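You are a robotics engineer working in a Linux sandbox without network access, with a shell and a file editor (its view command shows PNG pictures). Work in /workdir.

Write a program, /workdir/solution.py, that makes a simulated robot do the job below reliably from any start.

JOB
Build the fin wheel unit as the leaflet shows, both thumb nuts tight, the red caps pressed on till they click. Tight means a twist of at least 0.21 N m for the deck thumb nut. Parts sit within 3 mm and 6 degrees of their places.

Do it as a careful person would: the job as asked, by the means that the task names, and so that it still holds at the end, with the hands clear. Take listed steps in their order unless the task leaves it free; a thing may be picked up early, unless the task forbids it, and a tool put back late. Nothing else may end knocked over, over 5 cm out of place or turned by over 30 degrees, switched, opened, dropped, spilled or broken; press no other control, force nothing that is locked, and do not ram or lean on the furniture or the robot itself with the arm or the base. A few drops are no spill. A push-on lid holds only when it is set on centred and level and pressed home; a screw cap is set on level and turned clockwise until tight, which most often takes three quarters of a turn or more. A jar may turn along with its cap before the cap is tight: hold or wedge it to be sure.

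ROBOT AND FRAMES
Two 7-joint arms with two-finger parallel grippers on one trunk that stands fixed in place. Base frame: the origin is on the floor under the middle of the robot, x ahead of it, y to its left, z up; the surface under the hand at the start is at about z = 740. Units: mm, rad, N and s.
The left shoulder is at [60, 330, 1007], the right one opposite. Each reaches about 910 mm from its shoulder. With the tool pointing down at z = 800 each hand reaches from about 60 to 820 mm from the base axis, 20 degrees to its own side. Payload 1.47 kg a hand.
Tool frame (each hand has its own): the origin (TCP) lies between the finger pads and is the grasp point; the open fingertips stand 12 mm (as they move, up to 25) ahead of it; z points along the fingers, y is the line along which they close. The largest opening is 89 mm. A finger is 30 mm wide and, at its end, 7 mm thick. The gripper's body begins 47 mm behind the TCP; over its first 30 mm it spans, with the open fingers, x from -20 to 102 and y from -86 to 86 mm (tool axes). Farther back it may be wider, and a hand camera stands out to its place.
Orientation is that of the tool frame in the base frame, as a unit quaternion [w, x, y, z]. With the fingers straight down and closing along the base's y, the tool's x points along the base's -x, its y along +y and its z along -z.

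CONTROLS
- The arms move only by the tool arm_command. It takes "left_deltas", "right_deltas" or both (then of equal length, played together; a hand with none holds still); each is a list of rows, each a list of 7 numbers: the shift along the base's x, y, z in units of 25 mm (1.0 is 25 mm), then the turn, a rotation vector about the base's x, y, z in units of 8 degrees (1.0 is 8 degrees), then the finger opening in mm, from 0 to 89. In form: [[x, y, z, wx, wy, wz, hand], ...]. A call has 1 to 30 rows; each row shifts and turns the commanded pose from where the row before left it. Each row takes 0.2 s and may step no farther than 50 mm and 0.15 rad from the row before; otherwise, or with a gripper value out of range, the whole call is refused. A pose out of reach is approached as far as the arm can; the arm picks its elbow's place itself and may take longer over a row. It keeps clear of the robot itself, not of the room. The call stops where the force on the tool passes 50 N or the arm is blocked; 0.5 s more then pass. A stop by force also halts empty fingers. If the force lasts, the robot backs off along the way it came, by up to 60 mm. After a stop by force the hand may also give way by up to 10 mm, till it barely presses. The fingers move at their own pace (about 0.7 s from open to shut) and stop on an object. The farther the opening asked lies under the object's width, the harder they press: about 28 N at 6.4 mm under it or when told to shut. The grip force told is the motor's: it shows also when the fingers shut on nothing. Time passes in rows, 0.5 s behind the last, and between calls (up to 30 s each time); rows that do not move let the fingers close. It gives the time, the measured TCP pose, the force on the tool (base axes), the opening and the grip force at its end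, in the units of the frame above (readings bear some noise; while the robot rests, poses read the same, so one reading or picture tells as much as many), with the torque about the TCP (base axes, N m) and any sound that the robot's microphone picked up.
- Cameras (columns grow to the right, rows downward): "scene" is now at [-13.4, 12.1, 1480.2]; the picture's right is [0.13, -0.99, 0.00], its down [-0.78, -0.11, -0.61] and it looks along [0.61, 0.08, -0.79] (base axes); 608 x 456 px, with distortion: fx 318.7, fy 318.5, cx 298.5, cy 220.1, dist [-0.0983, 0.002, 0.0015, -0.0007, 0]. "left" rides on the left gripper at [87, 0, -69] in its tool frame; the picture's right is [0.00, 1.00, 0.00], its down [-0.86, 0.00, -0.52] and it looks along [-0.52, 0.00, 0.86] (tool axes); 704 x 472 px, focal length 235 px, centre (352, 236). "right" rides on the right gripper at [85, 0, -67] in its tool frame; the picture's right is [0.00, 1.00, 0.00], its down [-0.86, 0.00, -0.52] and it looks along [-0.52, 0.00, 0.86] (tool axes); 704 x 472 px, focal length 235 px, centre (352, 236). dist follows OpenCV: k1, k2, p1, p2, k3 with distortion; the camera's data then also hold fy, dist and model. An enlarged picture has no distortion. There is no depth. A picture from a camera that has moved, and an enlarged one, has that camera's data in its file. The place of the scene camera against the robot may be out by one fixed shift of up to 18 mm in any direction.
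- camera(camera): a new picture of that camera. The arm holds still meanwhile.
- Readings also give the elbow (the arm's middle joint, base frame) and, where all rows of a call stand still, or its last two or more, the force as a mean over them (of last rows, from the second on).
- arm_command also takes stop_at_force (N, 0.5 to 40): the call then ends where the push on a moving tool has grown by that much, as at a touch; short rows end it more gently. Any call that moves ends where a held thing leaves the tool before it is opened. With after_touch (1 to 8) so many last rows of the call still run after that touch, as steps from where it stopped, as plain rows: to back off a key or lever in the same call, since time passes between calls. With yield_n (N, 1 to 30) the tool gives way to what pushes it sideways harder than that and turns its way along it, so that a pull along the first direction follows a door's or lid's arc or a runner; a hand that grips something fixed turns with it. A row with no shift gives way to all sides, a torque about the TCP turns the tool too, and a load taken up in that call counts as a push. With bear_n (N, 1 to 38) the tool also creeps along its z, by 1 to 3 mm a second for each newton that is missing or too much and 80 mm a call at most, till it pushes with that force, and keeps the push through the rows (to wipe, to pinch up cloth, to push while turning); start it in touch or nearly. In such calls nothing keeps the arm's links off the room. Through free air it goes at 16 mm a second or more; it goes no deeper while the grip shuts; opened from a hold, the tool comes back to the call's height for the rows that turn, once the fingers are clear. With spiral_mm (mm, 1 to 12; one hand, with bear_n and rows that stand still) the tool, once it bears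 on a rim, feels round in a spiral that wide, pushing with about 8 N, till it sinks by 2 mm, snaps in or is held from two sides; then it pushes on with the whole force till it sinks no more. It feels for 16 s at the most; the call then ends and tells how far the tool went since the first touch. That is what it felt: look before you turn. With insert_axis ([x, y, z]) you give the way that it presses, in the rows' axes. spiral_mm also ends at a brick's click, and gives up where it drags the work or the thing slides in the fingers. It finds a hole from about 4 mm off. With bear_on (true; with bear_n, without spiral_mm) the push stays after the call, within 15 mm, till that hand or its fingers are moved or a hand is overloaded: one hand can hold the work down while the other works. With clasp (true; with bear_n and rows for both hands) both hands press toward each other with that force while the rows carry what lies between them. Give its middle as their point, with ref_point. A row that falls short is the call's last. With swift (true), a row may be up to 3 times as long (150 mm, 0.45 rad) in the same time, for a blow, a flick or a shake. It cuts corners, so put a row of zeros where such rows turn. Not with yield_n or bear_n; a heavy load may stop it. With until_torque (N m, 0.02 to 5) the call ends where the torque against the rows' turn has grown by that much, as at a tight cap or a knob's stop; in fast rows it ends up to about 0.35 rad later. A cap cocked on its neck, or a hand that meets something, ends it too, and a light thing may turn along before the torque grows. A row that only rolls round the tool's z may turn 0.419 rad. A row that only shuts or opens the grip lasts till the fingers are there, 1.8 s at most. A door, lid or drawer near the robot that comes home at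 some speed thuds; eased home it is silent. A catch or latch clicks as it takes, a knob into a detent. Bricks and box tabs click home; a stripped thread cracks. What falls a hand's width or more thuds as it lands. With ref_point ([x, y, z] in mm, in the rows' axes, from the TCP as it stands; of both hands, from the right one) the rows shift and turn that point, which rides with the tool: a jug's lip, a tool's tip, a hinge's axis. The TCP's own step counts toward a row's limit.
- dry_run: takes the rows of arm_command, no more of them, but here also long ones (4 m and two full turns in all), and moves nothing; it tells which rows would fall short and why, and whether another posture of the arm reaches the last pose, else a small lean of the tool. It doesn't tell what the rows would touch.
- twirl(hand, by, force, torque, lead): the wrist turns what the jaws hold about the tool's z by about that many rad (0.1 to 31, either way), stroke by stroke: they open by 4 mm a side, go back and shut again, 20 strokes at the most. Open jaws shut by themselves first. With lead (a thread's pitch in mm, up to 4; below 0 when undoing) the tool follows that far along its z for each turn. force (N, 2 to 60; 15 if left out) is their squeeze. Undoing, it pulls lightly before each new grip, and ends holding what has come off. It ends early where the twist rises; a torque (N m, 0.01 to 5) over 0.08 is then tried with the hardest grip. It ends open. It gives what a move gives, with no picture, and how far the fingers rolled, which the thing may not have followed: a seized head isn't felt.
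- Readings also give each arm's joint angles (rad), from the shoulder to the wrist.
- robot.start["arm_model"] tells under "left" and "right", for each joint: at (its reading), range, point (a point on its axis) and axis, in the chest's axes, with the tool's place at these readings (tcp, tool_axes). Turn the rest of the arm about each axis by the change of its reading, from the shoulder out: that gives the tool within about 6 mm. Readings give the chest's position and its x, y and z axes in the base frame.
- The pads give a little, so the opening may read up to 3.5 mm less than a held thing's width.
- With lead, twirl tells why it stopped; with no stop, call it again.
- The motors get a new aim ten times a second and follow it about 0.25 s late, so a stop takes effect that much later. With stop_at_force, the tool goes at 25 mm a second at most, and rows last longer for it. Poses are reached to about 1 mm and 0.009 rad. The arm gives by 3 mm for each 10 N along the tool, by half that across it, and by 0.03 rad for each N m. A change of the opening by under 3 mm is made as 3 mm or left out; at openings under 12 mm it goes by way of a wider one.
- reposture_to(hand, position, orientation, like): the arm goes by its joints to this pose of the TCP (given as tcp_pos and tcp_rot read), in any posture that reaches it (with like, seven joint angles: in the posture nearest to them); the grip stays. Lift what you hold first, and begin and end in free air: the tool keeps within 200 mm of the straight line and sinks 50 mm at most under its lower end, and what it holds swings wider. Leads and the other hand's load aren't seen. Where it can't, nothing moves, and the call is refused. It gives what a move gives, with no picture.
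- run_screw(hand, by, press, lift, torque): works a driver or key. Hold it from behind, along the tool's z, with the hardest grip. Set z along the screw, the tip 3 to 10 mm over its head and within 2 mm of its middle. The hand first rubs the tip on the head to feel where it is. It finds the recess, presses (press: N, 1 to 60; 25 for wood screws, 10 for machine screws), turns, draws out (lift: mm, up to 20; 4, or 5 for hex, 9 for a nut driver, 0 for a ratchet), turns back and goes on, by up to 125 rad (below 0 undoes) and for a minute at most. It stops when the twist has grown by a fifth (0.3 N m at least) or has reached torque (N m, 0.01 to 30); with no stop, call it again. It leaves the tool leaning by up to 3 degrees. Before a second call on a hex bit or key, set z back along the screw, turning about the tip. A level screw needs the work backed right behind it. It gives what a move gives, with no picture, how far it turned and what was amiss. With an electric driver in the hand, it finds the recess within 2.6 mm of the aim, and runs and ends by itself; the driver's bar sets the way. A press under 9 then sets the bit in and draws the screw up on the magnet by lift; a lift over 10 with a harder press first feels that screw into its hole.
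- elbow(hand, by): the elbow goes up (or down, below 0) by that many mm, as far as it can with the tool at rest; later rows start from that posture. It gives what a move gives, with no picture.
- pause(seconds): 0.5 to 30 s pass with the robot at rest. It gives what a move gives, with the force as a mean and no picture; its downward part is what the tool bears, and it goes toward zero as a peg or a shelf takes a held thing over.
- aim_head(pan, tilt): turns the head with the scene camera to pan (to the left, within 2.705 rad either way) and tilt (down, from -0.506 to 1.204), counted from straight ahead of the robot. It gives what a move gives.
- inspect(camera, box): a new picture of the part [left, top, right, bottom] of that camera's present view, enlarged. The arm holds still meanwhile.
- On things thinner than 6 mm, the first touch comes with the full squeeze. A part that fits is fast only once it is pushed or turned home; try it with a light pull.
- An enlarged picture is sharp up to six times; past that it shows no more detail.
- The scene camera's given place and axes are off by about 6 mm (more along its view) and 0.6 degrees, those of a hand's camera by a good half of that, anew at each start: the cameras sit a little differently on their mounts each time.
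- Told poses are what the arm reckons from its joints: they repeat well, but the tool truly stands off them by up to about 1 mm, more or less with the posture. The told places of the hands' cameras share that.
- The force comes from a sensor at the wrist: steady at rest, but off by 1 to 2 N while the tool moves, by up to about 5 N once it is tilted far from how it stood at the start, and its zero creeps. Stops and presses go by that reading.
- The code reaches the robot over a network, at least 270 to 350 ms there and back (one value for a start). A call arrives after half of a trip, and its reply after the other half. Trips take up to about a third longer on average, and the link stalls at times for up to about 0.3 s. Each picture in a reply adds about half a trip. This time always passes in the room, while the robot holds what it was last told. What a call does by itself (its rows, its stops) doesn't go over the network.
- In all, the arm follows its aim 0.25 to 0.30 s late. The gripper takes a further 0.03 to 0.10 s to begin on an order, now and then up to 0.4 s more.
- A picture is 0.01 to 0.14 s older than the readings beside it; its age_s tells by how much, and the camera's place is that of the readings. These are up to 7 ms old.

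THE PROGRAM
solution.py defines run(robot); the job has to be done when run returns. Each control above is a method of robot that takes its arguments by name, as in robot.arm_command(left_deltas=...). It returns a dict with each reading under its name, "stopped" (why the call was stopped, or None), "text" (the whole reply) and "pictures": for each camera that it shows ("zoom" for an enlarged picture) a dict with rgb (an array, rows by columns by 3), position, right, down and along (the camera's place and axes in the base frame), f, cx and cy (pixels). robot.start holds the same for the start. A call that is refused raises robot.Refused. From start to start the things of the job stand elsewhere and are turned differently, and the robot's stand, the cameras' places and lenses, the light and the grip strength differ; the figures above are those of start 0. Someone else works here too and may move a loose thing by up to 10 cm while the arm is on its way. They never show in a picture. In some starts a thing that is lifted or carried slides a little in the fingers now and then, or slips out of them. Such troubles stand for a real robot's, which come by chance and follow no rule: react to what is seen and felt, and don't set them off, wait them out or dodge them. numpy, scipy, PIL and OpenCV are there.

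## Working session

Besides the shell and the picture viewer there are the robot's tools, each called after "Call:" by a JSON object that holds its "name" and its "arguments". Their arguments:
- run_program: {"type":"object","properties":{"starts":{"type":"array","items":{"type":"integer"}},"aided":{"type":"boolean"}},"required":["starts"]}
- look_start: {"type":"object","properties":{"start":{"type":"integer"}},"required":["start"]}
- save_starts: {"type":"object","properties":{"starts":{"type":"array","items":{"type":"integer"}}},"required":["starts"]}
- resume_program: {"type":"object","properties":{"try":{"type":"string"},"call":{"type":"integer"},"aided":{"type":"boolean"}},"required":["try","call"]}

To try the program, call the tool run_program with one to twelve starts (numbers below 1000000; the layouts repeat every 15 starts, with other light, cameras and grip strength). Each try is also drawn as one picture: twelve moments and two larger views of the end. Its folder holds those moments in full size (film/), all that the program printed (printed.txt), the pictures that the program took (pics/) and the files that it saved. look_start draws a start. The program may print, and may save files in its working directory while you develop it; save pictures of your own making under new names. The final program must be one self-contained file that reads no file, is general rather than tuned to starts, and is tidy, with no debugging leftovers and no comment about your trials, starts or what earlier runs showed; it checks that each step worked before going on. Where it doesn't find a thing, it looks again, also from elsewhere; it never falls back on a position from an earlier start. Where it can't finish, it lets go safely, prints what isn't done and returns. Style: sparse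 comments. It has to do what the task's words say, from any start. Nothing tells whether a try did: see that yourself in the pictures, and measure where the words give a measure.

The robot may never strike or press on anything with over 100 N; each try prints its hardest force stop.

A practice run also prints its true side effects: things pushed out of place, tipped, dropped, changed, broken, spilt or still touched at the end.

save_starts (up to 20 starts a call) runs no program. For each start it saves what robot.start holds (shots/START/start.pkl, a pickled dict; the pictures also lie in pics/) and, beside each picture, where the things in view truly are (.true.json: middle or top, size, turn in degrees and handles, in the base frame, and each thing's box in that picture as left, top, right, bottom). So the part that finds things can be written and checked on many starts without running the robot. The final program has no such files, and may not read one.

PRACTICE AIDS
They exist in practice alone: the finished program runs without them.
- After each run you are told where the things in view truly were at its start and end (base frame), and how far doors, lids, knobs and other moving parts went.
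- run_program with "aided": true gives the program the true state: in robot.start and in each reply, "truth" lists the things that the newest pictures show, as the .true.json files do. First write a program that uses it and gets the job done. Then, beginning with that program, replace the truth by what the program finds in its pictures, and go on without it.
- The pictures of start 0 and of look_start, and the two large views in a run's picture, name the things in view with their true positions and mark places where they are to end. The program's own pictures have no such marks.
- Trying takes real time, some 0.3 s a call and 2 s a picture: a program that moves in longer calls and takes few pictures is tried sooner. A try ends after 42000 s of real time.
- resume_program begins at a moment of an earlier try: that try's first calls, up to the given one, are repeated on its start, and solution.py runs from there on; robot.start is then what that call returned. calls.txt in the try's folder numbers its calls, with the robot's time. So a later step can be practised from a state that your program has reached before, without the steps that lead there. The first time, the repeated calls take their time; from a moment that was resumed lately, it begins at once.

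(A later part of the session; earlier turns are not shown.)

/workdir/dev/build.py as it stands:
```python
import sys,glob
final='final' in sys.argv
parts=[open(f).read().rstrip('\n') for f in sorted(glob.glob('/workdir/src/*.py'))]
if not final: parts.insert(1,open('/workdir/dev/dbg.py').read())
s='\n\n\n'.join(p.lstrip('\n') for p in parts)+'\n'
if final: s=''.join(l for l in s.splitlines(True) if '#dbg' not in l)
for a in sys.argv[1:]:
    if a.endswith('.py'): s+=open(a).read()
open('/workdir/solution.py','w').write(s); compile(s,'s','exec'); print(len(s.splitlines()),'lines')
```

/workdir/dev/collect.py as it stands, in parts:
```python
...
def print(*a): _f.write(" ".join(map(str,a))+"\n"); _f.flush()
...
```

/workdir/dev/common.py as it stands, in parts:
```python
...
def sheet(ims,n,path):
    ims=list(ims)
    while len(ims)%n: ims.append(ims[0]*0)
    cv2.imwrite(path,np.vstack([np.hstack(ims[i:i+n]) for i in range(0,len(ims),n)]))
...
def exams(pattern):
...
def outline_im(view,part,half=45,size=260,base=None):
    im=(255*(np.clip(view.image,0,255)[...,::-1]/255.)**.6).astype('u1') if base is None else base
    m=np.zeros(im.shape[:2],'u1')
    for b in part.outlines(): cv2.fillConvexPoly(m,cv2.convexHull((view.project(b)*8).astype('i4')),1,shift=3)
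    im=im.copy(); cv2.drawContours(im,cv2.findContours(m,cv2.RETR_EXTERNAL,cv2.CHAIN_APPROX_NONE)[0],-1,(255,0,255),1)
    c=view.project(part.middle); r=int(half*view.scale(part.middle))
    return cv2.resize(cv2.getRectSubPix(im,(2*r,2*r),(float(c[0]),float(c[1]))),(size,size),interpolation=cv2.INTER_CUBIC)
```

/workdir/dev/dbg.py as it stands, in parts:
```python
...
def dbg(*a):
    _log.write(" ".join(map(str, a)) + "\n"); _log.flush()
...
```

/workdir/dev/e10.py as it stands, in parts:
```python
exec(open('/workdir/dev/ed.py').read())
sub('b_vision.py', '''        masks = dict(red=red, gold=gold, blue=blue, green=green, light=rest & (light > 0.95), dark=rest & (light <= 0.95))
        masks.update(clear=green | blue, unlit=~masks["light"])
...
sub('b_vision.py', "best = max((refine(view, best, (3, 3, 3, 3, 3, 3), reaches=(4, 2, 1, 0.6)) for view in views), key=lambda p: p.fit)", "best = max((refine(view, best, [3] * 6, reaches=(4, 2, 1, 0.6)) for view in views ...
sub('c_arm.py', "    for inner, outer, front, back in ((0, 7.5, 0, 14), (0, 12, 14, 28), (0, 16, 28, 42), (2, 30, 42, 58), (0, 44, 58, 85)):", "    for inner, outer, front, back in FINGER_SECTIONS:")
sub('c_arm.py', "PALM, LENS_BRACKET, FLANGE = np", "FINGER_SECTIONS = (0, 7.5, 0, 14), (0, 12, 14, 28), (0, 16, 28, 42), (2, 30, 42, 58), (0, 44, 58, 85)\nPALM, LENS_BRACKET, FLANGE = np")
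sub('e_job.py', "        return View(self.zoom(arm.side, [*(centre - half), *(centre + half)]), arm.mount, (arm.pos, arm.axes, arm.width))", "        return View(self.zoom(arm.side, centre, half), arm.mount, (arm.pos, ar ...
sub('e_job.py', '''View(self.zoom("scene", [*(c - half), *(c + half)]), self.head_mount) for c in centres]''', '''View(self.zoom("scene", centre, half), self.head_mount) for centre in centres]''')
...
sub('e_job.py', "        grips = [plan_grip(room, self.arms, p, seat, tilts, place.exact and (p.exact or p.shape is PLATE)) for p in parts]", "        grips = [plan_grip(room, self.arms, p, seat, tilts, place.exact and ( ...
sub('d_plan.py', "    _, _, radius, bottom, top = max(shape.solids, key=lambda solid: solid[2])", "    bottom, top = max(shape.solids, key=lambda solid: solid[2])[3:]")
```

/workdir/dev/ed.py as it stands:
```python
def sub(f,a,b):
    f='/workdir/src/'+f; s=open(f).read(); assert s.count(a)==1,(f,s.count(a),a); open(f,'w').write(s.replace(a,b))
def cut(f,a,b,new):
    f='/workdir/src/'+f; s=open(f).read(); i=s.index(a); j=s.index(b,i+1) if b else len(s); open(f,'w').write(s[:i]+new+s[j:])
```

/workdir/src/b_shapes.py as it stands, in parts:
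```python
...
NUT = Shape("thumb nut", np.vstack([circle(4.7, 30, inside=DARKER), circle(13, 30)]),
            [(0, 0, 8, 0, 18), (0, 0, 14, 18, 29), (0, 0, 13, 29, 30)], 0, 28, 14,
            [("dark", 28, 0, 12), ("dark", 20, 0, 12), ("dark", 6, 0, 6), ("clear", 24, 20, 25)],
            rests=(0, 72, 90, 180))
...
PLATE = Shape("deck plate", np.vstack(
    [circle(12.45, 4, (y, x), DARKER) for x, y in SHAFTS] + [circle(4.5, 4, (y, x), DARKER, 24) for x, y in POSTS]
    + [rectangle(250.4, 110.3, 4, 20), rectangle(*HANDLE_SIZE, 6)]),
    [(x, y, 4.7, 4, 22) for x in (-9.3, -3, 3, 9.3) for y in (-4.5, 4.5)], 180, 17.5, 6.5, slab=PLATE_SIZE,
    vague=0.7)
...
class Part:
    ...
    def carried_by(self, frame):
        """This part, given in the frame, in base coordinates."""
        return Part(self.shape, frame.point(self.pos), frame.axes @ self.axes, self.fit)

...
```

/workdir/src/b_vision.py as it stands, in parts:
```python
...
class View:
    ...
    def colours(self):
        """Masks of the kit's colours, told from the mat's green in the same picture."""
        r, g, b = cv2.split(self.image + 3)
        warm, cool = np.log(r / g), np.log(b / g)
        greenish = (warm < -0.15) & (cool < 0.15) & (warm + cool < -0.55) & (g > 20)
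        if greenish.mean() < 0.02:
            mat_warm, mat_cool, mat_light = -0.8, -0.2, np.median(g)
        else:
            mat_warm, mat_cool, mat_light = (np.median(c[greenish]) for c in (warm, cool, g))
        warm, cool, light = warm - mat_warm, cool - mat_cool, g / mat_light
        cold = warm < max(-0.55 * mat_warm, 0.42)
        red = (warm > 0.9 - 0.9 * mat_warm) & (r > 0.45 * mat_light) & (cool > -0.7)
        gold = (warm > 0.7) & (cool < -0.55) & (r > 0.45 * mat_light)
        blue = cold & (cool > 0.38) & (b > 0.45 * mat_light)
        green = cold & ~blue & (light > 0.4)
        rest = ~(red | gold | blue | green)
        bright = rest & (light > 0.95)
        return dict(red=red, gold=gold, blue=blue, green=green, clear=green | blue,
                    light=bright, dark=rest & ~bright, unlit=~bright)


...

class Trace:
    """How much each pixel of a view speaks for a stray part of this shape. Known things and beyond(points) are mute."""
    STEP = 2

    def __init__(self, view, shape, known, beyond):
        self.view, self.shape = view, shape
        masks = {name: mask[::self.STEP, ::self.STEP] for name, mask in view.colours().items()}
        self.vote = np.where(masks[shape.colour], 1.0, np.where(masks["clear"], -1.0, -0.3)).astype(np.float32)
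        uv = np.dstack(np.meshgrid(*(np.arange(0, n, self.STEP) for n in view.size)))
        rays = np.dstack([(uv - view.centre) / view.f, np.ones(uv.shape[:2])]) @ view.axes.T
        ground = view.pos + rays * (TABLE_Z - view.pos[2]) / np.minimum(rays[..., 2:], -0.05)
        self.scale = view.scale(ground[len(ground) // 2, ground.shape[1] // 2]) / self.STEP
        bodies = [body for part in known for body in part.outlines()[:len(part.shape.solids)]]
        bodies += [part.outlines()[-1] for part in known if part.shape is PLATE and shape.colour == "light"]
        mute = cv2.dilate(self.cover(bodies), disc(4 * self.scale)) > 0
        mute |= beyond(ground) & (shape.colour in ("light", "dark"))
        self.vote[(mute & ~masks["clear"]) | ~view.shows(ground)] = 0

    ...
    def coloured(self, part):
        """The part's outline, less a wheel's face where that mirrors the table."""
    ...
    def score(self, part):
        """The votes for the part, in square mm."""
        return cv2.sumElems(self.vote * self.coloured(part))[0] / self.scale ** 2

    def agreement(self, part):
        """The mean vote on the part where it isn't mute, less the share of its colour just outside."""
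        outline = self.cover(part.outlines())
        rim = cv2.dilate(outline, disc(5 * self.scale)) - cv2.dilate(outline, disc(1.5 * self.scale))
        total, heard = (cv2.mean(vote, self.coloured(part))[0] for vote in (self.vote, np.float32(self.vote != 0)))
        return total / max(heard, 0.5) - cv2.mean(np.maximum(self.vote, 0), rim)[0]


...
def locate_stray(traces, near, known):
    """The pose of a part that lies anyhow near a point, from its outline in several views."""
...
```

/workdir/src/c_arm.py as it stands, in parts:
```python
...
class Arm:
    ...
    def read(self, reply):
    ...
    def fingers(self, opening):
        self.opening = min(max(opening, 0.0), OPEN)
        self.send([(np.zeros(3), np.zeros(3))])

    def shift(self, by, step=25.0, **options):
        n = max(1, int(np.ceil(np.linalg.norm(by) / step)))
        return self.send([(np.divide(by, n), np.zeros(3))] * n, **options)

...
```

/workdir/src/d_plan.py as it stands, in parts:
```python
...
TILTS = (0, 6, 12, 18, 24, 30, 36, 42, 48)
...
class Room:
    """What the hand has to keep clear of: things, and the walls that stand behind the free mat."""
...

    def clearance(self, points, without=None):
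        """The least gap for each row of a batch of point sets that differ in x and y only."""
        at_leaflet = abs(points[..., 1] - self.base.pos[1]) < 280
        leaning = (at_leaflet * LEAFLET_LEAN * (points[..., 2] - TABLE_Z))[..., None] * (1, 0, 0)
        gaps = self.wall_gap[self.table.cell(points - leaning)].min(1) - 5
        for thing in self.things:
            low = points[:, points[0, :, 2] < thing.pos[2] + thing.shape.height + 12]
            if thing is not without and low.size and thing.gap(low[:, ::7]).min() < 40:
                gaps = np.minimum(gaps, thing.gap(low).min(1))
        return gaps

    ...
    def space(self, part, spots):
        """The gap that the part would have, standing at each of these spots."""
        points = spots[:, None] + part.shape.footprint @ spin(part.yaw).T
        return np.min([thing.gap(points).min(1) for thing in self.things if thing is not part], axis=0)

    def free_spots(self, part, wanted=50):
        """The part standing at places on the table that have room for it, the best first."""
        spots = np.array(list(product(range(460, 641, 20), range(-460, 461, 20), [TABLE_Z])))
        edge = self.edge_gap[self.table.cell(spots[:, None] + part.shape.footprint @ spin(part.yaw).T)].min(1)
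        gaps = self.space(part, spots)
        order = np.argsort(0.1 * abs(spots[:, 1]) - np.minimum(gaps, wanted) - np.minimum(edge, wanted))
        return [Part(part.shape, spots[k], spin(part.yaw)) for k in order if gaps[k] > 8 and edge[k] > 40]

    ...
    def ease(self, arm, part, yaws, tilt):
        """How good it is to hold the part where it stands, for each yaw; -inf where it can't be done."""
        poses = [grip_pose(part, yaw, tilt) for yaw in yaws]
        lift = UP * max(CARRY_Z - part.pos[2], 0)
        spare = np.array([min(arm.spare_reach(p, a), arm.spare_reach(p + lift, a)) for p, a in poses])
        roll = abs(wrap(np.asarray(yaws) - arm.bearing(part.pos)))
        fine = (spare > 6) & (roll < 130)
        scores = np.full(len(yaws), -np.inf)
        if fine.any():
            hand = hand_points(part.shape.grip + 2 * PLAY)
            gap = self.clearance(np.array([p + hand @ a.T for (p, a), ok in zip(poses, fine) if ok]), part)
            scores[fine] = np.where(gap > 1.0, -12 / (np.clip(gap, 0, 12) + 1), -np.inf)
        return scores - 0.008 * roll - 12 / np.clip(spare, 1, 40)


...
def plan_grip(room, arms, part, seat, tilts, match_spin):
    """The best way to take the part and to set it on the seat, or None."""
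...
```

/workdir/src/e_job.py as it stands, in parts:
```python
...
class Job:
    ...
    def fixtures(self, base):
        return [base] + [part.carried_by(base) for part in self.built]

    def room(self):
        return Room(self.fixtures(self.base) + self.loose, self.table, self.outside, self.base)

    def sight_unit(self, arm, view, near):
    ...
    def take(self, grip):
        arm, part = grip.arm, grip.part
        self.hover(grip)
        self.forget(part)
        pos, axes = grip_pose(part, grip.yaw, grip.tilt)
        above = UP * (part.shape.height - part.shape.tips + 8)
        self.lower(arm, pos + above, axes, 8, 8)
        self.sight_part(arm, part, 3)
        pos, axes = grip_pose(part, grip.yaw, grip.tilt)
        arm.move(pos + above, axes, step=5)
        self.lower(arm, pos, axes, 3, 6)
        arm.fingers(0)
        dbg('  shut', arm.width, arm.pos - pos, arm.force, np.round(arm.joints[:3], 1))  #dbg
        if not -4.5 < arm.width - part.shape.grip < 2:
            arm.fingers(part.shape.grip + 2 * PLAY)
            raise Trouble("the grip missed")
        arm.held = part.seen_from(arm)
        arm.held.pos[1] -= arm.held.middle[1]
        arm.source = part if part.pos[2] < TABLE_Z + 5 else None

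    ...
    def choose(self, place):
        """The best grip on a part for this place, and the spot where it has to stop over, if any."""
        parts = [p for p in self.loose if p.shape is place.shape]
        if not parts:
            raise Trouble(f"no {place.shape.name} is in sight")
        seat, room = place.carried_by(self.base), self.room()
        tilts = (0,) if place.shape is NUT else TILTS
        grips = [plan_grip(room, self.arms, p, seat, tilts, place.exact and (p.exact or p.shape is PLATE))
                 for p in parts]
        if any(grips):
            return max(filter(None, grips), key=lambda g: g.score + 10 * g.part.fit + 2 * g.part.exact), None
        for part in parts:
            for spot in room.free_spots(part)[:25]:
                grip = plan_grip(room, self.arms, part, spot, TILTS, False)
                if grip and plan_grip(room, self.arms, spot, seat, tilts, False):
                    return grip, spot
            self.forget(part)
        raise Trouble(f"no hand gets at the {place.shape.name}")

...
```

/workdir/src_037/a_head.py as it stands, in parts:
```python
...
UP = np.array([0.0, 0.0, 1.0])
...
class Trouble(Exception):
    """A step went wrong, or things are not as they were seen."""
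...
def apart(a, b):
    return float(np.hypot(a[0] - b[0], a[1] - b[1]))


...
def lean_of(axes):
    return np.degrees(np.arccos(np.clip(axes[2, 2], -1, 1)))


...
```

View /workdir/dev/o.png

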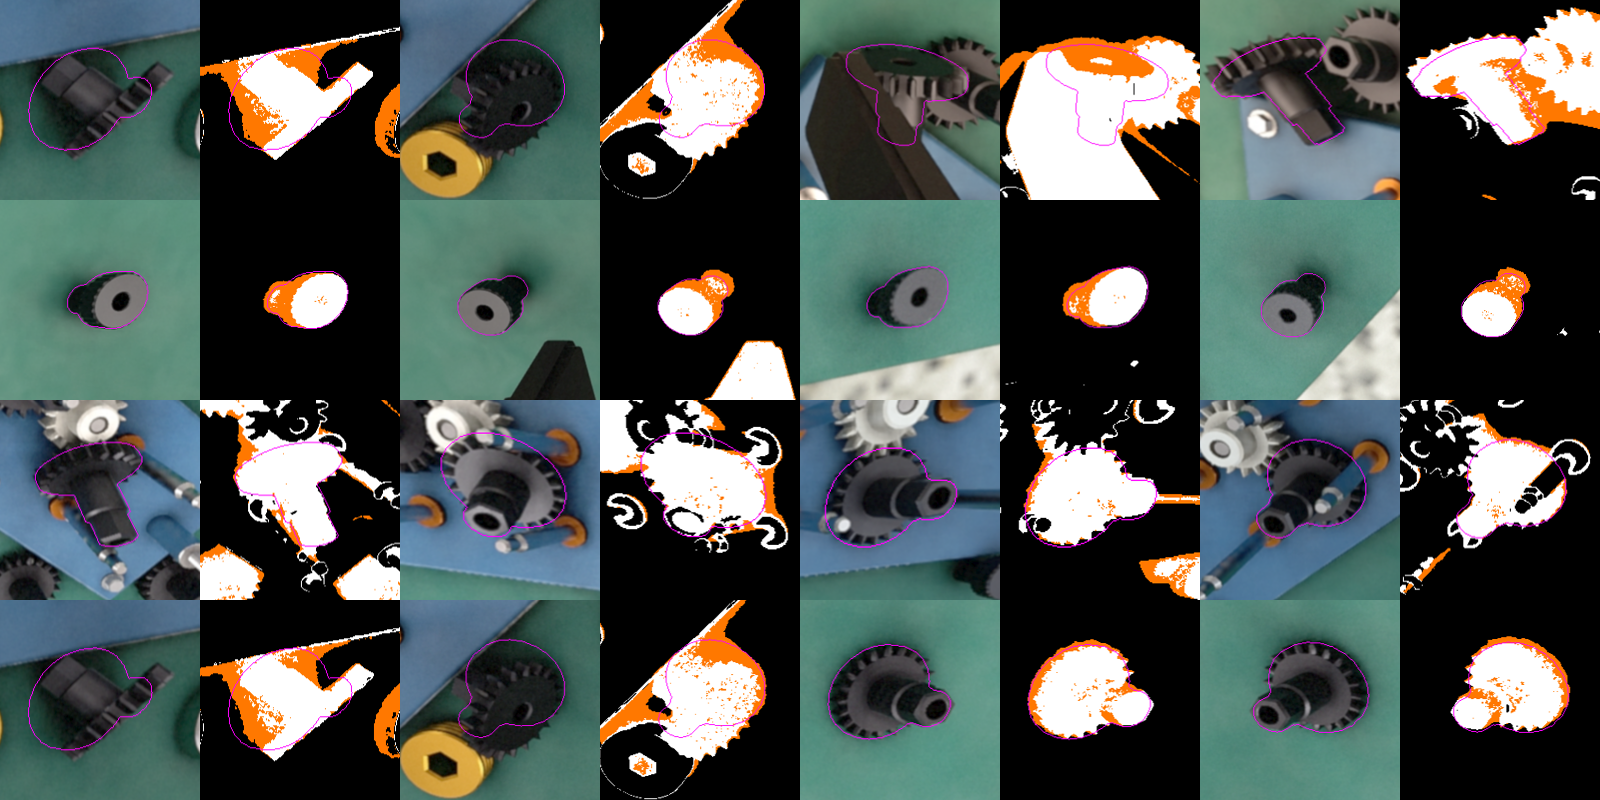

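```bash
cd /workdir && python3 - <<'E'
exec(open('/workdir/dev/ed.py').read())
sub('b_vision.py','''                    light=bright, dark=rest & ~bright, unlit=~bright)''','''                    light=bright, dark=rest & ~bright, unlit=~bright, shade=cold & rest)''')
sub('b_vision.py','''-1.0, -0.3)).astype(np.float32)
''','''-1.0, -0.3)).astype(np.float32)
        self.vote[masks["shade"] & masks[shape.colour]] = SHADE
''')
sub('b_vision.py','''class Trace:
''','''SHADE = 1.0
class Trace:
''')
E
cat > dev/t29.py <<'E'
exec(open('/workdir/dev/common.py').read())
SHADE=float(sys.argv[1])
E=[d for d in exams('04*') if d['shape'].colour=='dark' and d['truth']]
good=0;n=0
for k,d in enumerate(E):
    nme={'thumb nut':'deck thumb nut'}.get(d['name'],d['name']); c=[x for x in d['truth'] if x['name']==nme]
    kn=[p for p in d['known'] if p.shape is d['shape']]
    c=[x for x in c if all(np.linalg.norm(p.middle-x['centre'])>12 for p in kn) and apart(x['centre'],d['spot'])<70]
    if d['run']=='043_start1009' and n and last==d['run']: continue
    last=d['run']
    out=d['beyond']; bey=lambda p: np.any([out(p+o) for o in ([0,0,0],[-20,0,0],[20,0,0])],axis=0)
    p=locate_stray([Trace(v,d['shape'],d['known'],bey) for v in d['views']],d['spot'],d['known'])
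    if not c: print(k,d['run'],d['name'],'NONE fit %.2f'%p.fit,flush=True); continue
    tr=min(c,key=lambda x:np.linalg.norm(p.middle-x['centre'])); n+=1
    e=np.linalg.norm(p.middle-tr['centre']); ok=e<5 and abs(lean_of(p.axes)-tr['tilt'])<12; good+=ok
    print(k,d['run'],d['name'],'fit %.2f lean %d/%d e %.1f'%(p.fit,lean_of(p.axes),tr['tilt'],e),'ok' if ok else 'BAD',flush=True)
print(good,n)
E
export OMP_NUM_THREADS=1; (timeout 570 python3 dev/t29.py 1.0 > /tmp/a10.txt &  timeout 570 python3 dev/t29.py 0.25 > /tmp/a03.txt; wait); paste <(cut -c1-75 /tmp/a10.txt) <(awk '{$1="";$2="";$3="";$4="";print}' /tmp/a03.txt) | awk '!(/ok.*ok/)'; wc -l /tmp/a10.txt /tmp/a03.txt; tail -n1 /tmp/a10.txt /tmp/a03.txt
```

```text
	    fit 0.51 lean 90/91 e 1.1 ok
	    fit 0.61 lean 116/118 e 0.1 ok
	    fit 1.00 lean 0/0 e 0.4 ok
	    fit 0.67 lean 117/117 e 1.0 ok
	    fit 0.64 lean 113/118 e 0.7 ok
	    fit 0.99 lean 0/0 e 0.1 ok
	    fit 0.41 lean 89/75 e 2.6 BAD
	    fit 0.68 lean 179/180 e 0.0 ok
	    fit 0.67 lean 88/90 e 1.1 ok
	    fit 0.97 lean 0/0 e 0.7 ok
	    fit 0.82 lean 0/0 e 1.5 ok
	    fit 0.69 lean 179/180 e 1.4 ok
	    fit 0.59 lean 71/72 e 1.6 ok
	    fit 0.81 lean 0/0 e 0.7 ok
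	    fit 0.68 lean 179/180 e 1.4 ok
	    fit 0.58 lean 71/72 e 1.8 ok
	    fit 0.55 lean 72/72 e 1.1 ok
	    fit 0.58 lean 72/72 e 1.5 ok
	    fit 0.83 lean 0/0 e 0.8 ok
	    fit 0.62 lean 115/117 e 1.0 ok
	    fit 0.70 lean 116/118 e 0.8 ok
	    NONE fit 0.00
	    NONE fit 0.93
	    fit 0.70 lean 91/90 e 0.9 ok
	    fit 0.99 lean 0/0 e 1.3 ok
	    NONE fit 0.17
	    NONE fit 0.48
	    NONE fit 0.03
	    NONE fit -0.07
	    NONE fit 0.17
	    NONE fit -0.07
	    NONE fit 0.16
	    NONE fit -0.07
	    NONE fit 0.00
	    NONE fit 0.16
	    NONE fit -0.07
	    NONE fit -0.32
	    NONE fit 0.18
	    NONE fit -0.07
	    NONE fit -0.32
	    NONE fit 0.03
	    NONE fit -0.07
	    fit 0.96 lean 0/0 e 0.6 ok
	    fit 0.99 lean 0/0 e 1.3 ok
	    fit 0.79 lean 0/0 e 1.8 ok
	    fit 0.83 lean 31/30 e 1.7 ok
	    fit 0.97 lean 0/0 e 0.9 ok
	    fit 0.73 lean 118/118 e 1.1 ok
	    fit 0.98 lean 0/0 e 1.1 ok
	    fit 0.63 lean 118/123 e 2.6 ok
	    fit 0.70 lean 116/118 e 0.7 ok
	    fit 0.93 lean 0/0 e 1.0 ok
	    fit 0.52 lean 4/0 e 4.1 ok
	    fit 0.98 lean 0/0 e 0.2 ok
	    fit 0.40 lean 72/74 e 2.1 ok
	    NONE fit 0.17
	    fit 0.33 lean 70/74 e 4.8 ok
	    fit 0.40 lean 73/74 e 5.3 BAD
	    NONE fit 0.45
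	    NONE fit 0.28
	    fit 0.46 lean 72/74 e 2.7 ok
	    NONE fit 0.43
	    NONE fit 0.27
	    NONE fit -0.00
	    NONE fit 0.30
	    NONE fit -0.02
	    fit 0.34 lean 72/74 e 2.1 ok
	    NONE fit 0.40
	    NONE fit 0.40
	    NONE fit -0.19
	    NONE fit 0.01
	    fit 0.17 lean 73/74 e 5.3 BAD
	    NONE fit 0.35
	    NONE fit 0.31
	    fit 0.37 lean 89/74 e 11.4 BAD
	    fit 0.38 lean 89/74 e 4.0 BAD
	    NONE fit -0.01
	    fit 0.34 lean 72/74 e 7.7 BAD
	    NONE fit 0.48
	    fit 0.41 lean 72/74 e 5.2 BAD
	    NONE fit 0.32
	    fit 0.48 lean 72/74 e 3.1 ok
	    NONE fit 0.39
	    NONE fit 0.41
	    NONE fit 0.00
	    NONE fit -0.03
	    NONE fit 0.26
	    fit 0.33 lean 72/74 e 2.9 ok
	    NONE fit 0.40
	    NONE fit 0.48
	    NONE fit -0.05
	    NONE fit 0.00
	    NONE fit 0.41
	    NONE fit 0.31
	    fit 0.38 lean 89/74 e 11.2 BAD
	    NONE fit -0.01
	    fit 0.34 lean 70/74 e 3.6 ok
	    fit 0.38 lean 72/74 e 4.7 ok
	    NONE fit 0.49
	    fit 0.40 lean 71/74 e 4.9 ok
	    NONE fit 0.23
	    fit 0.46 lean 72/74 e 2.7 ok
	    NONE fit 0.46
	    NONE fit 0.30
	    NONE fit -0.00
	    NONE fit 0.00
	    NONE fit 0.26
	    fit 0.32 lean 71/74 e 2.3 ok
	    NONE fit 0.42
	    NONE fit 0.32
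	    NONE fit -0.18
	    NONE fit -0.00
	    NONE fit 0.41
	    NONE fit 0.30
	    fit 0.36 lean 89/74 e 12.3 BAD
	    NONE fit 0.17
	    fit 0.40 lean 91/74 e 5.6 BAD
	    fit 0.31 lean 90/74 e 8.2 BAD
	    NONE fit 0.43
	    fit 0.40 lean 71/74 e 5.5 BAD
	    NONE fit 0.50
	    NONE fit 0.42
	    NONE fit 0.29
	    NONE fit 0.50
	    NONE fit -0.22
	    NONE fit 0.26
	    NONE fit -0.02
	    fit 0.34 lean 73/74 e 2.1 ok
	    NONE fit 0.39
	    NONE fit 0.36
	    NONE fit -0.18
	    NONE fit 0.01
	    NONE fit 0.35
	    NONE fit 0.42
	    fit 0.37 lean 89/74 e 11.2 BAD
	    NONE fit 0.14
	    fit 0.39 lean 72/74 e 3.9 ok
	    fit 0.30 lean 180/74 e 6.8 BAD
	    NONE fit 0.45
	    NONE fit 0.30
	    fit 0.40 lean 72/74 e 5.2 BAD
	    fit 0.47 lean 74/74 e 2.8 ok
	    NONE fit 0.30
	    NONE fit 0.43
	    NONE fit -0.00
	    NONE fit 0.27
	    NONE fit 0.18
	    fit 0.33 lean 72/74 e 2.0 ok
	    NONE fit 0.40
	    NONE fit 0.36
	    NONE fit -0.18
	    NONE fit 0.01
	    NONE fit 0.42
	    NONE fit 0.34
	    fit 0.38 lean 90/74 e 10.8 BAD
	    NONE fit -0.00
	    fit 0.37 lean 71/74 e 5.2 BAD
	    fit 0.32 lean 70/74 e 4.8 ok
	    NONE fit 0.47
	    NONE fit 0.32
	    fit 0.41 lean 71/74 e 5.6 BAD
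	    NONE fit 0.49
   0 /tmp/a10.txt
 162 /tmp/a03.txt
 162 total
==> /tmp/a10.txt <==

==> /tmp/a03.txt <==
161 042_start1010 thumb nut NONE fit 0.49
```

```bash
cd /workdir && sed -i "s/^good=0;n=0/E=[d for k,d in enumerate(E) if d['run']!='042_start1010' or k<60]\ngood=0;n=0;last=None/" dev/t29.py && export OMP_NUM_THREADS=1 && (timeout 560 python3 dev/t29.py 1.0 > /tmp/a10.txt 2>/tmp/e1 < /dev/null & timeout 560 python3 dev/t29.py 0.25 > /tmp/a03.txt 2>/tmp/e2 < /dev/null; wait); cat /tmp/e1 /tmp/e2 | tail -5; paste <(cut -c1-75 /tmp/a10.txt) <(awk '{$1="";$2="";$3="";$4="";print}' /tmp/a03.txt) | grep -v NONE | awk '!(/ok.*ok/)' | head -30; tail -qn1 /tmp/a10.txt /tmp/a03.txt; free -m
```

```text
	    fit 0.51 lean 90/91 e 1.1 ok
	    fit 0.61 lean 116/118 e 0.1 ok
	    fit 1.00 lean 0/0 e 0.4 ok
	    fit 0.67 lean 117/117 e 1.0 ok
	    fit 0.64 lean 113/118 e 0.7 ok
	    fit 0.99 lean 0/0 e 0.1 ok
	    fit 0.41 lean 89/75 e 2.6 BAD
	    fit 0.68 lean 179/180 e 0.0 ok
	    fit 0.67 lean 88/90 e 1.1 ok
	    fit 0.97 lean 0/0 e 0.7 ok
	    fit 0.82 lean 0/0 e 1.5 ok
	    fit 0.69 lean 179/180 e 1.4 ok
	    fit 0.59 lean 71/72 e 1.6 ok
	    fit 0.81 lean 0/0 e 0.7 ok
	    fit 0.68 lean 179/180 e 1.4 ok
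	    fit 0.58 lean 71/72 e 1.8 ok
	    fit 0.55 lean 72/72 e 1.1 ok
	    fit 0.58 lean 72/72 e 1.5 ok
	    fit 0.83 lean 0/0 e 0.8 ok
	    fit 0.62 lean 115/117 e 1.0 ok
	    fit 0.70 lean 116/118 e 0.8 ok
	    fit 0.70 lean 91/90 e 0.9 ok
	    fit 0.99 lean 0/0 e 1.3 ok
	    fit 0.96 lean 0/0 e 0.6 ok
	    fit 0.99 lean 0/0 e 1.3 ok
	    fit 0.79 lean 0/0 e 1.8 ok
	    fit 0.83 lean 31/30 e 1.7 ok
	    fit 0.97 lean 0/0 e 0.9 ok
	    fit 0.73 lean 118/118 e 1.1 ok
	    fit 0.98 lean 0/0 e 1.1 ok
58 60
               total        used        free      shared  buff/cache   available
Mem:            3984         333        3674          13         200        3651
Swap:              0           0           0
```

```bash
cd /workdir && export OMP_NUM_THREADS=1 && timeout 560 python3 dev/t29.py 1.0 > /tmp/a10.txt; paste <(cut -c1-75 /tmp/a10.txt) <(awk '{$1="";$2="";$3="";$4="";print}' /tmp/a03.txt) | grep -v NONE | awk '!(/ok.*ok/)' | head -20; tail -qn1 /tmp/a10.txt /tmp/a03.txt; paste <(cut -c1-75 /tmp/a10.txt) <(awk '{$1="";$2="";$3="";$4="";print}' /tmp/a03.txt) | awk '/ok.*ok/ && $6<0.62 || /NONE/ && $7>0.3' | cut -c1-120 | head -20
```

```text
6 041_start1006 thumb nut fit 0.67 lean 179/75 e 5.7 BAD	    fit 0.41 lean 89/75 e 2.6 BAD
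15 042_start1005 thumb nut fit 0.68 lean 179/72 e 6.2 BAD	    fit 0.58 lean 71/72 e 1.8 ok
19 042_start1007 drive gear fit 0.55 lean 0/117 e 8.3 BAD	    fit 0.62 lean 115/117 e 1.0 ok
57 042_start1010 thumb nut fit 0.40 lean 73/74 e 5.3 BAD	    fit 0.40 lean 73/74 e 5.3 BAD
83 043_start1009 drive gear fit 0.54 lean 0/116 e 8.0 BAD	    fit 0.71 lean 116/116 e 2.0 ok
55 60	   
55 60
58 60
0 041_start1006 drive gear fit 0.56 lean 94/91 e 1.5 ok	    fit 0.51 lean 90/91 e 1.1 ok
22 042_start1007 drive gear NONE fit 0.93	    NONE fit 0.93
26 042_start1007 drive gear NONE fit 0.48	    NONE fit 0.48
49 042_start1010 drive gear fit 0.57 lean 118/123 e 4.0 ok	    fit 0.63 lean 118/123 e 2.6 ok
52 042_start1010 thumb nut fit 0.56 lean 4/0 e 3.7 ok	    fit 0.52 lean 4/0 e 4.1 ok
54 042_start1010 thumb nut fit 0.40 lean 72/74 e 2.1 ok	    fit 0.40 lean 72/74 e 2.1 ok
56 042_start1010 thumb nut fit 0.33 lean 70/74 e 4.8 ok	    fit 0.33 lean 70/74 e 4.8 ok
58 042_start1010 thumb nut NONE fit 0.45	    NONE fit 0.45
61 042_start3 drive gear fit 0.61 lean 113/117 e 1.9 ok	    fit 0.68 lean 113/117 e 1.8 ok
63 043_start1007 drive gear fit 0.55 lean 114/118 e 1.5 ok	    fit 0.60 lean 116/118 e 0.7 ok
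67 043_start1007 drive gear NONE fit 0.98	    NONE fit 0.98
95 043_start1010 drive gear fit 0.57 lean 120/124 e 2.6 ok	    fit 0.64 lean 118/124 e 2.3 ok
100 043_start1010 thumb nut fit 0.25 lean 72/72 e 1.6 ok	    fit 0.25 lean 72/72 e 1.6 ok
101 043_start1010 thumb nut fit 0.24 lean 72/72 e 2.8 ok	    fit 0.24 lean 72/72 e 2.8 ok
102 043_start1010 thumb nut fit 0.51 lean 72/72 e 2.6 ok	    fit 0.51 lean 72/72 e 2.6 ok
```

```bash
cd /workdir && python3 - <<'E'
exec(open('/workdir/dev/ed.py').read())
sub('b_vision.py','''SHADE = 1.0
''','')
sub('b_vision.py',''' = SHADE
''',''' = 0.25
''')
E
cat > dev/t30.py <<'E'
exec(open('/workdir/dev/common.py').read())
from itertools import islice
ims=[]
for k,d in enumerate(islice((d for d in exams('042_start1010') if d['shape'] is NUT),0,22)):
    out=d['beyond']; bey=lambda p: np.any([out(p+o) for o in ([0,0,0],[-20,0,0],[20,0,0])],axis=0)
    tr=[Trace(v,d['shape'],d['known'],bey) for v in d['views']]
    p=locate_stray(tr,d['spot'],d['known'])
    if p.fit>0.38 and len(ims)<32:
        print(k,round(p.fit,2),p.middle,round(lean_of(p.axes)),[round(t.agreement(p),2) for t in tr],[round(t.score(p)) for t in tr], [round(cv2.mean(np.float32(t.vote!=0),t.coloured(p))[0],2) for t in tr])
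        t=tr[1]
        ims+=[outline_im(v,p,45,200) for v in d['views']]+[outline_im(t.view,p,45,200,base=cv2.resize(np.dstack([((t.vote+1)*127).astype('u1')]*3),tuple(t.view.size),interpolation=cv2.INTER_NEAREST))]
sheet(ims,8,'dev/o.png')
E
python3 dev/t30.py
```

```text
0 0.52 [651.49  -2.13 820.94] 5 [0.06, 0.59, 0.88] [137, 619, 1436] [0.08, 0.55, 0.73]
1 0.98 [ 462.08 -183.86  755.  ] 0 [0.66, 0.67, 0.68] [731, 624, 827] [1.0, 1.0, 1.0]
2 0.4 [672.59 -85.49 803.39] 72 [0.65, 0.0, 0.56] [597, 0, 647] [0.33, 0.0, 0.29]
5 0.4 [675.09 -87.99 803.49] 73 [0.57, 0.0, 0.64] [443, 0, 718] [0.29, 0.0, 0.34]
6 0.45 [674.09 -84.99 803.36] 72 [0.38, 0.31, 0.66] [287, 277, 514] [0.34, 0.17, 0.4]
8 0.46 [674.09 -84.99 803.39] 72 [0.35, 0.33, 0.69] [264, 298, 550] [0.32, 0.17, 0.4]
9 0.43 [674.09 -83.99 803.27] 72 [0.34, 0.33, 0.62] [245, 292, 544] [0.27, 0.2, 0.38]
15 0.4 [676.09 -84.49 805.96] 180 [0.06, 0.55, 0.58] [91, 483, 679] [0.16, 0.31, 0.3]
```

View /workdir/dev/o.png

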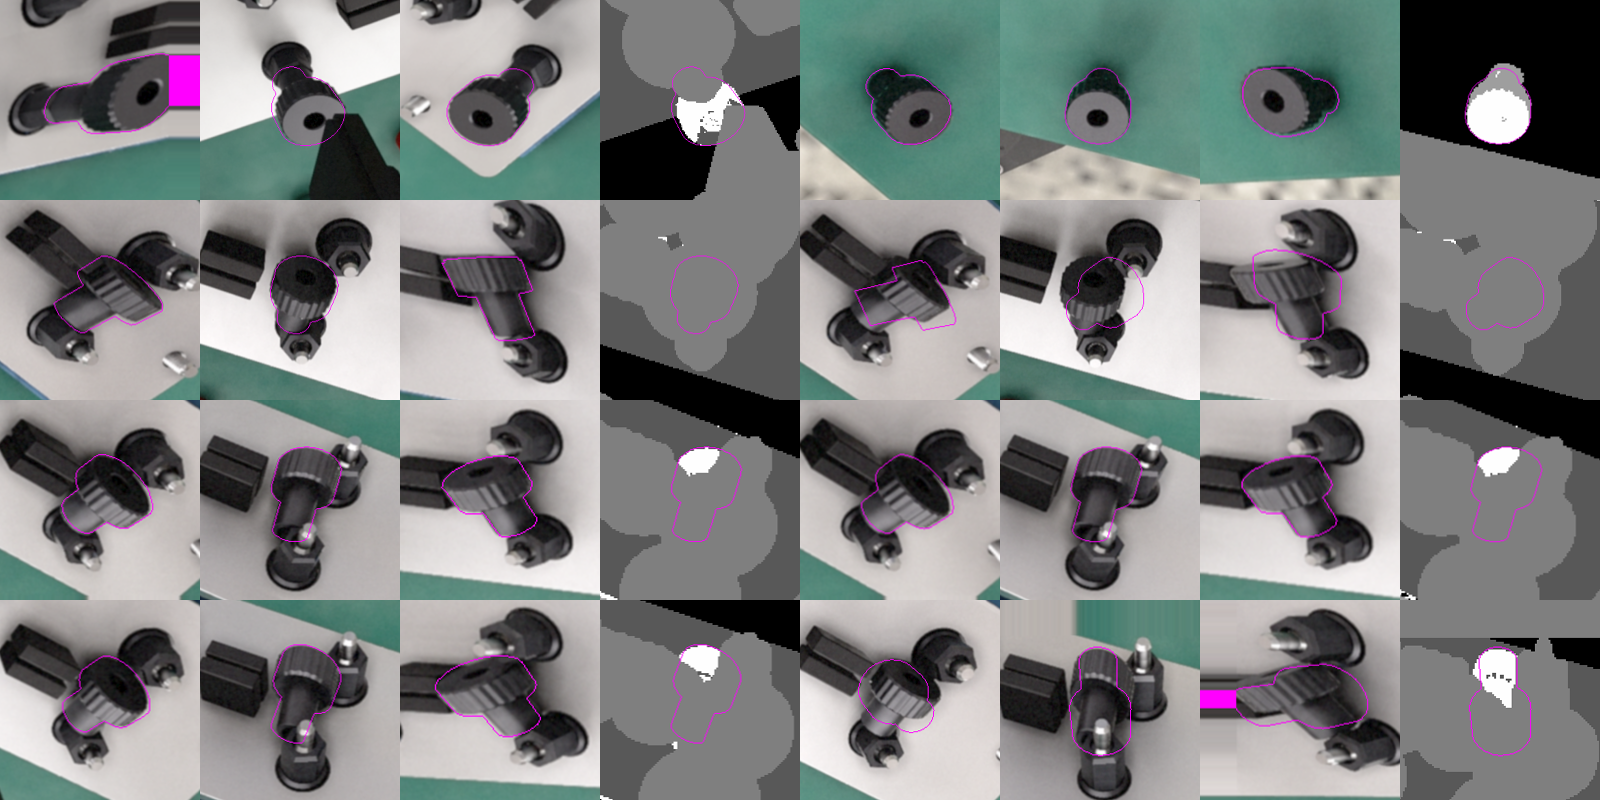

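```bash
cd /workdir && python3 - <<'E'
exec(open('/workdir/dev/ed.py').read())
sub('d_plan.py','def clearance(self, points, without=None):','def clearance(self, points):')
sub('d_plan.py','if thing is not without and low.size','if low.size')
sub('d_plan.py','for thing in self.things if thing is not part], axis=0)','for thing in self.things], axis=0)')
sub('d_plan.py','in zip(poses, fine) if ok]), part)','in zip(poses, fine) if ok]))')
sub('e_job.py','''    def room(self):
        return Room(self.fixtures(self.base) + self.loose, self.table, self.outside, self.base)
''','''    def room(self, without=None):
        things = self.fixtures(self.base) + [part for part in self.loose if part is not without]
        return Room(things, self.table, self.outside, self.base)
''')
sub('e_job.py','''        seat, room = place.carried_by(self.base), self.room()
        tilts = (0,) if place.shape is NUT else TILTS
        grips = [plan_grip(room, self.arms, p, seat, tilts, place.exact and (p.exact or p.shape is PLATE))
''','''        seat, tilts = place.carried_by(self.base), (0,) if place.shape is NUT else TILTS
        grips = [plan_grip(self.room(p), self.arms, p, seat, tilts, place.exact and (p.exact or p.shape is PLATE))
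''')
sub('e_job.py','''        for part in parts:
            for spot in room.free_spots(part)[:25]:
''','''        for part in parts:
            room = self.room(part)
            for spot in room.free_spots(part)[:25]:
''')
sub('e_job.py','''        arm.fingers(0)
        dbg('  shut', arm.width, plan.opening, arm.pos - pos, arm.force)  #dbg
        if arm.width < 6:
            arm.fingers(plan.opening)
            raise Trouble("the grip missed")
''','''        arm.shut_gently()
        dbg('  shut', arm.width, plan.opening, arm.pos - pos, arm.force)  #dbg
        if arm.width < 6 or arm.shift(25 * UP, step=4, stop_at_force=15):
            arm.fingers(plan.opening)
            raise Trouble("the fallen part does not come along")
''')
sub('c_arm.py','''    def shift(self, by, step=25.0, **options):
''','''    def shut_gently(self):
        """Shuts the fingers bit by bit and gives way where the thing between them bears on something."""
        zero = self.force
        while self.opening > max(self.width - 7, 0):
            self.fingers(self.opening - 3.5)
            if np.linalg.norm(self.force - zero) > 6:
                self.shift(0.2 * (self.force - zero), step=3)
        self.fingers(0)

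    def shift(self, by, step=25.0, **options):
''')
E
grep -n "self.room(" src/e_job.py; n=$(grep -n DROPPED runs/043_start1010/dbg.txt | tail -1 | cut -d: -f1); tail -n +$n runs/043_start1010/dbg.txt | cut -c1-200 | head -12; grep -B12 -A3 "falls short" runs/043_start1010/dbg.txt | cut -c1-200
```

```text
433:        grips = [plan_grip(self.room(p), self.arms, p, seat, tilts, place.exact and (p.exact or p.shape is PLATE))
438:            room = self.room(part)
478:        grip = plan_grip(self.room(), self.arms, part, part, (0,) if place.shape is NUT else TILTS, False)
488:        grip = plan_grip(self.room(), self.arms, top, top, TILTS, False)
509:            room = self.room()
543:        part, room = arm.held.carried_by(arm), self.room()
DROPPED 14 wheel cap 2 [-21.  -7.] | true [ -2.73  -0.27 -13.4 ] dyaw 0.0 tilt 0 z [790.0, 804.0]
RETRY dropped on purpose
  parked left [0.194, -0.131, -0.85, 2.155, -0.112, 1.08, 0.099]
  parked right [-0.552, -0.089, -0.138, 2.161, -0.007, 1.066, 0.016]
survey whe:862,246 0
  unit [-0.19 -0.16  0.03] -0.0 0.14 16
  placed [-0.04  0.08 -1.11] 0.08 | true [48.84 -0.2  -0.36] dyaw -0.0 tilt 0 z [806.0, 820.0]
  suspect [686.09 -61.94 750.  ] 0.62
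  examined [653.29 -57.   797.21] lean 1 to 101 791.9 0.81 True | true [-1.29 -0.   -0.21] dyaw -0.0 tilt 0 z [790.0, 804.0]
  sight wheel cap [862.51 247.64 740.  ] 0.0 0.59 | true [-0.51 -1.64  0.  ] dyaw -0.0 tilt 0 z [740.0, 754.0]
STEP 14 wheel cap left 30 -4 -24 -6.5 None
  sight wheel cap [862.76 247.76 740.  ] 0.0 0.88 | true [-0.76 -1.76  0.  ] dyaw -0.0 tilt 0 z [740.0, 754.0]
  sight sealing wheel [ 584.81 -319.88  740.  ] -21.1 1.0 | true [-0.81 -0.12  0.  ] dyaw 0.1 tilt 0 z [740.0, 754.0]
STEP 10 sealing wheel right 0 4 -15 -3.4 None
  sight sealing wheel [ 584.75 -319.95  740.  ] -21.2 1.0 | true [-0.75 -0.05  0.  ] dyaw 0.2 tilt 0 z [740.0, 754.0]
  shut 48.8 [-0.15 -0.25 -0.4 ] [0.3 0.3 0. ] [-0.5  1.3  1.2]
  SHORT right hand out of reach, approached as far as the arm can: row 4 (row 4: joint 6 at its end (1 is at the shoulder); short by 21.0 mm and 0.017 rad) [ 614.8 -211.9  857.6]
  OFF [ -35.2 -116.9    0.5] [0.   0.01 8.1 ]
  SHORT right hand out of reach, approached as far as the arm can: row 1 (row 1: joint 6 at its end (1 is at the shoulder); short by 27.0 mm and 0.035 rad) [ 615.8 -209.9  858.9]
  OFF [ -85.01 -114.9     1.8 ] [-0.04 -0.45  8.1 ]
  SHORT right hand out of reach, approached as far as the arm can: row 1 (row 1: joint 6 at its end (1 is at the shoulder); short by 27.0 mm and 0.035 rad) [ 615.8 -206.1  859.4]
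  OFF [ -34.2 -111.1    2.3] [-0.06 -0.56  7.75]
  SHORT right hand out of reach, approached as far as the arm can: row 1 (row 1: joint 6 at its end (1 is at the shoulder); short by 34.0 mm and 0.035 rad) [ 616.3 -205.4  859.1]
  OFF [ -84.51 -110.4     2.  ] [-0.06 -0.56  7.75]
RETRY the right arm falls short
  held [0.4  0.75 0.31] 0.1 0.99 48.8 | true [-1.1  -0.82 -0.91] dyaw 0.3 tilt 0 z [832.0, 846.0]
  staged 0.2052713227988079 [ 0.4  0.3 -1.9]
  parked left [-0.082, -0.105, -0.588, 2.155, -0.063, 1.075, 0.054]
```

```bash
cd /workdir && python3 dev/build.py dev/x_drop.py
```

```text
1818 lines
```

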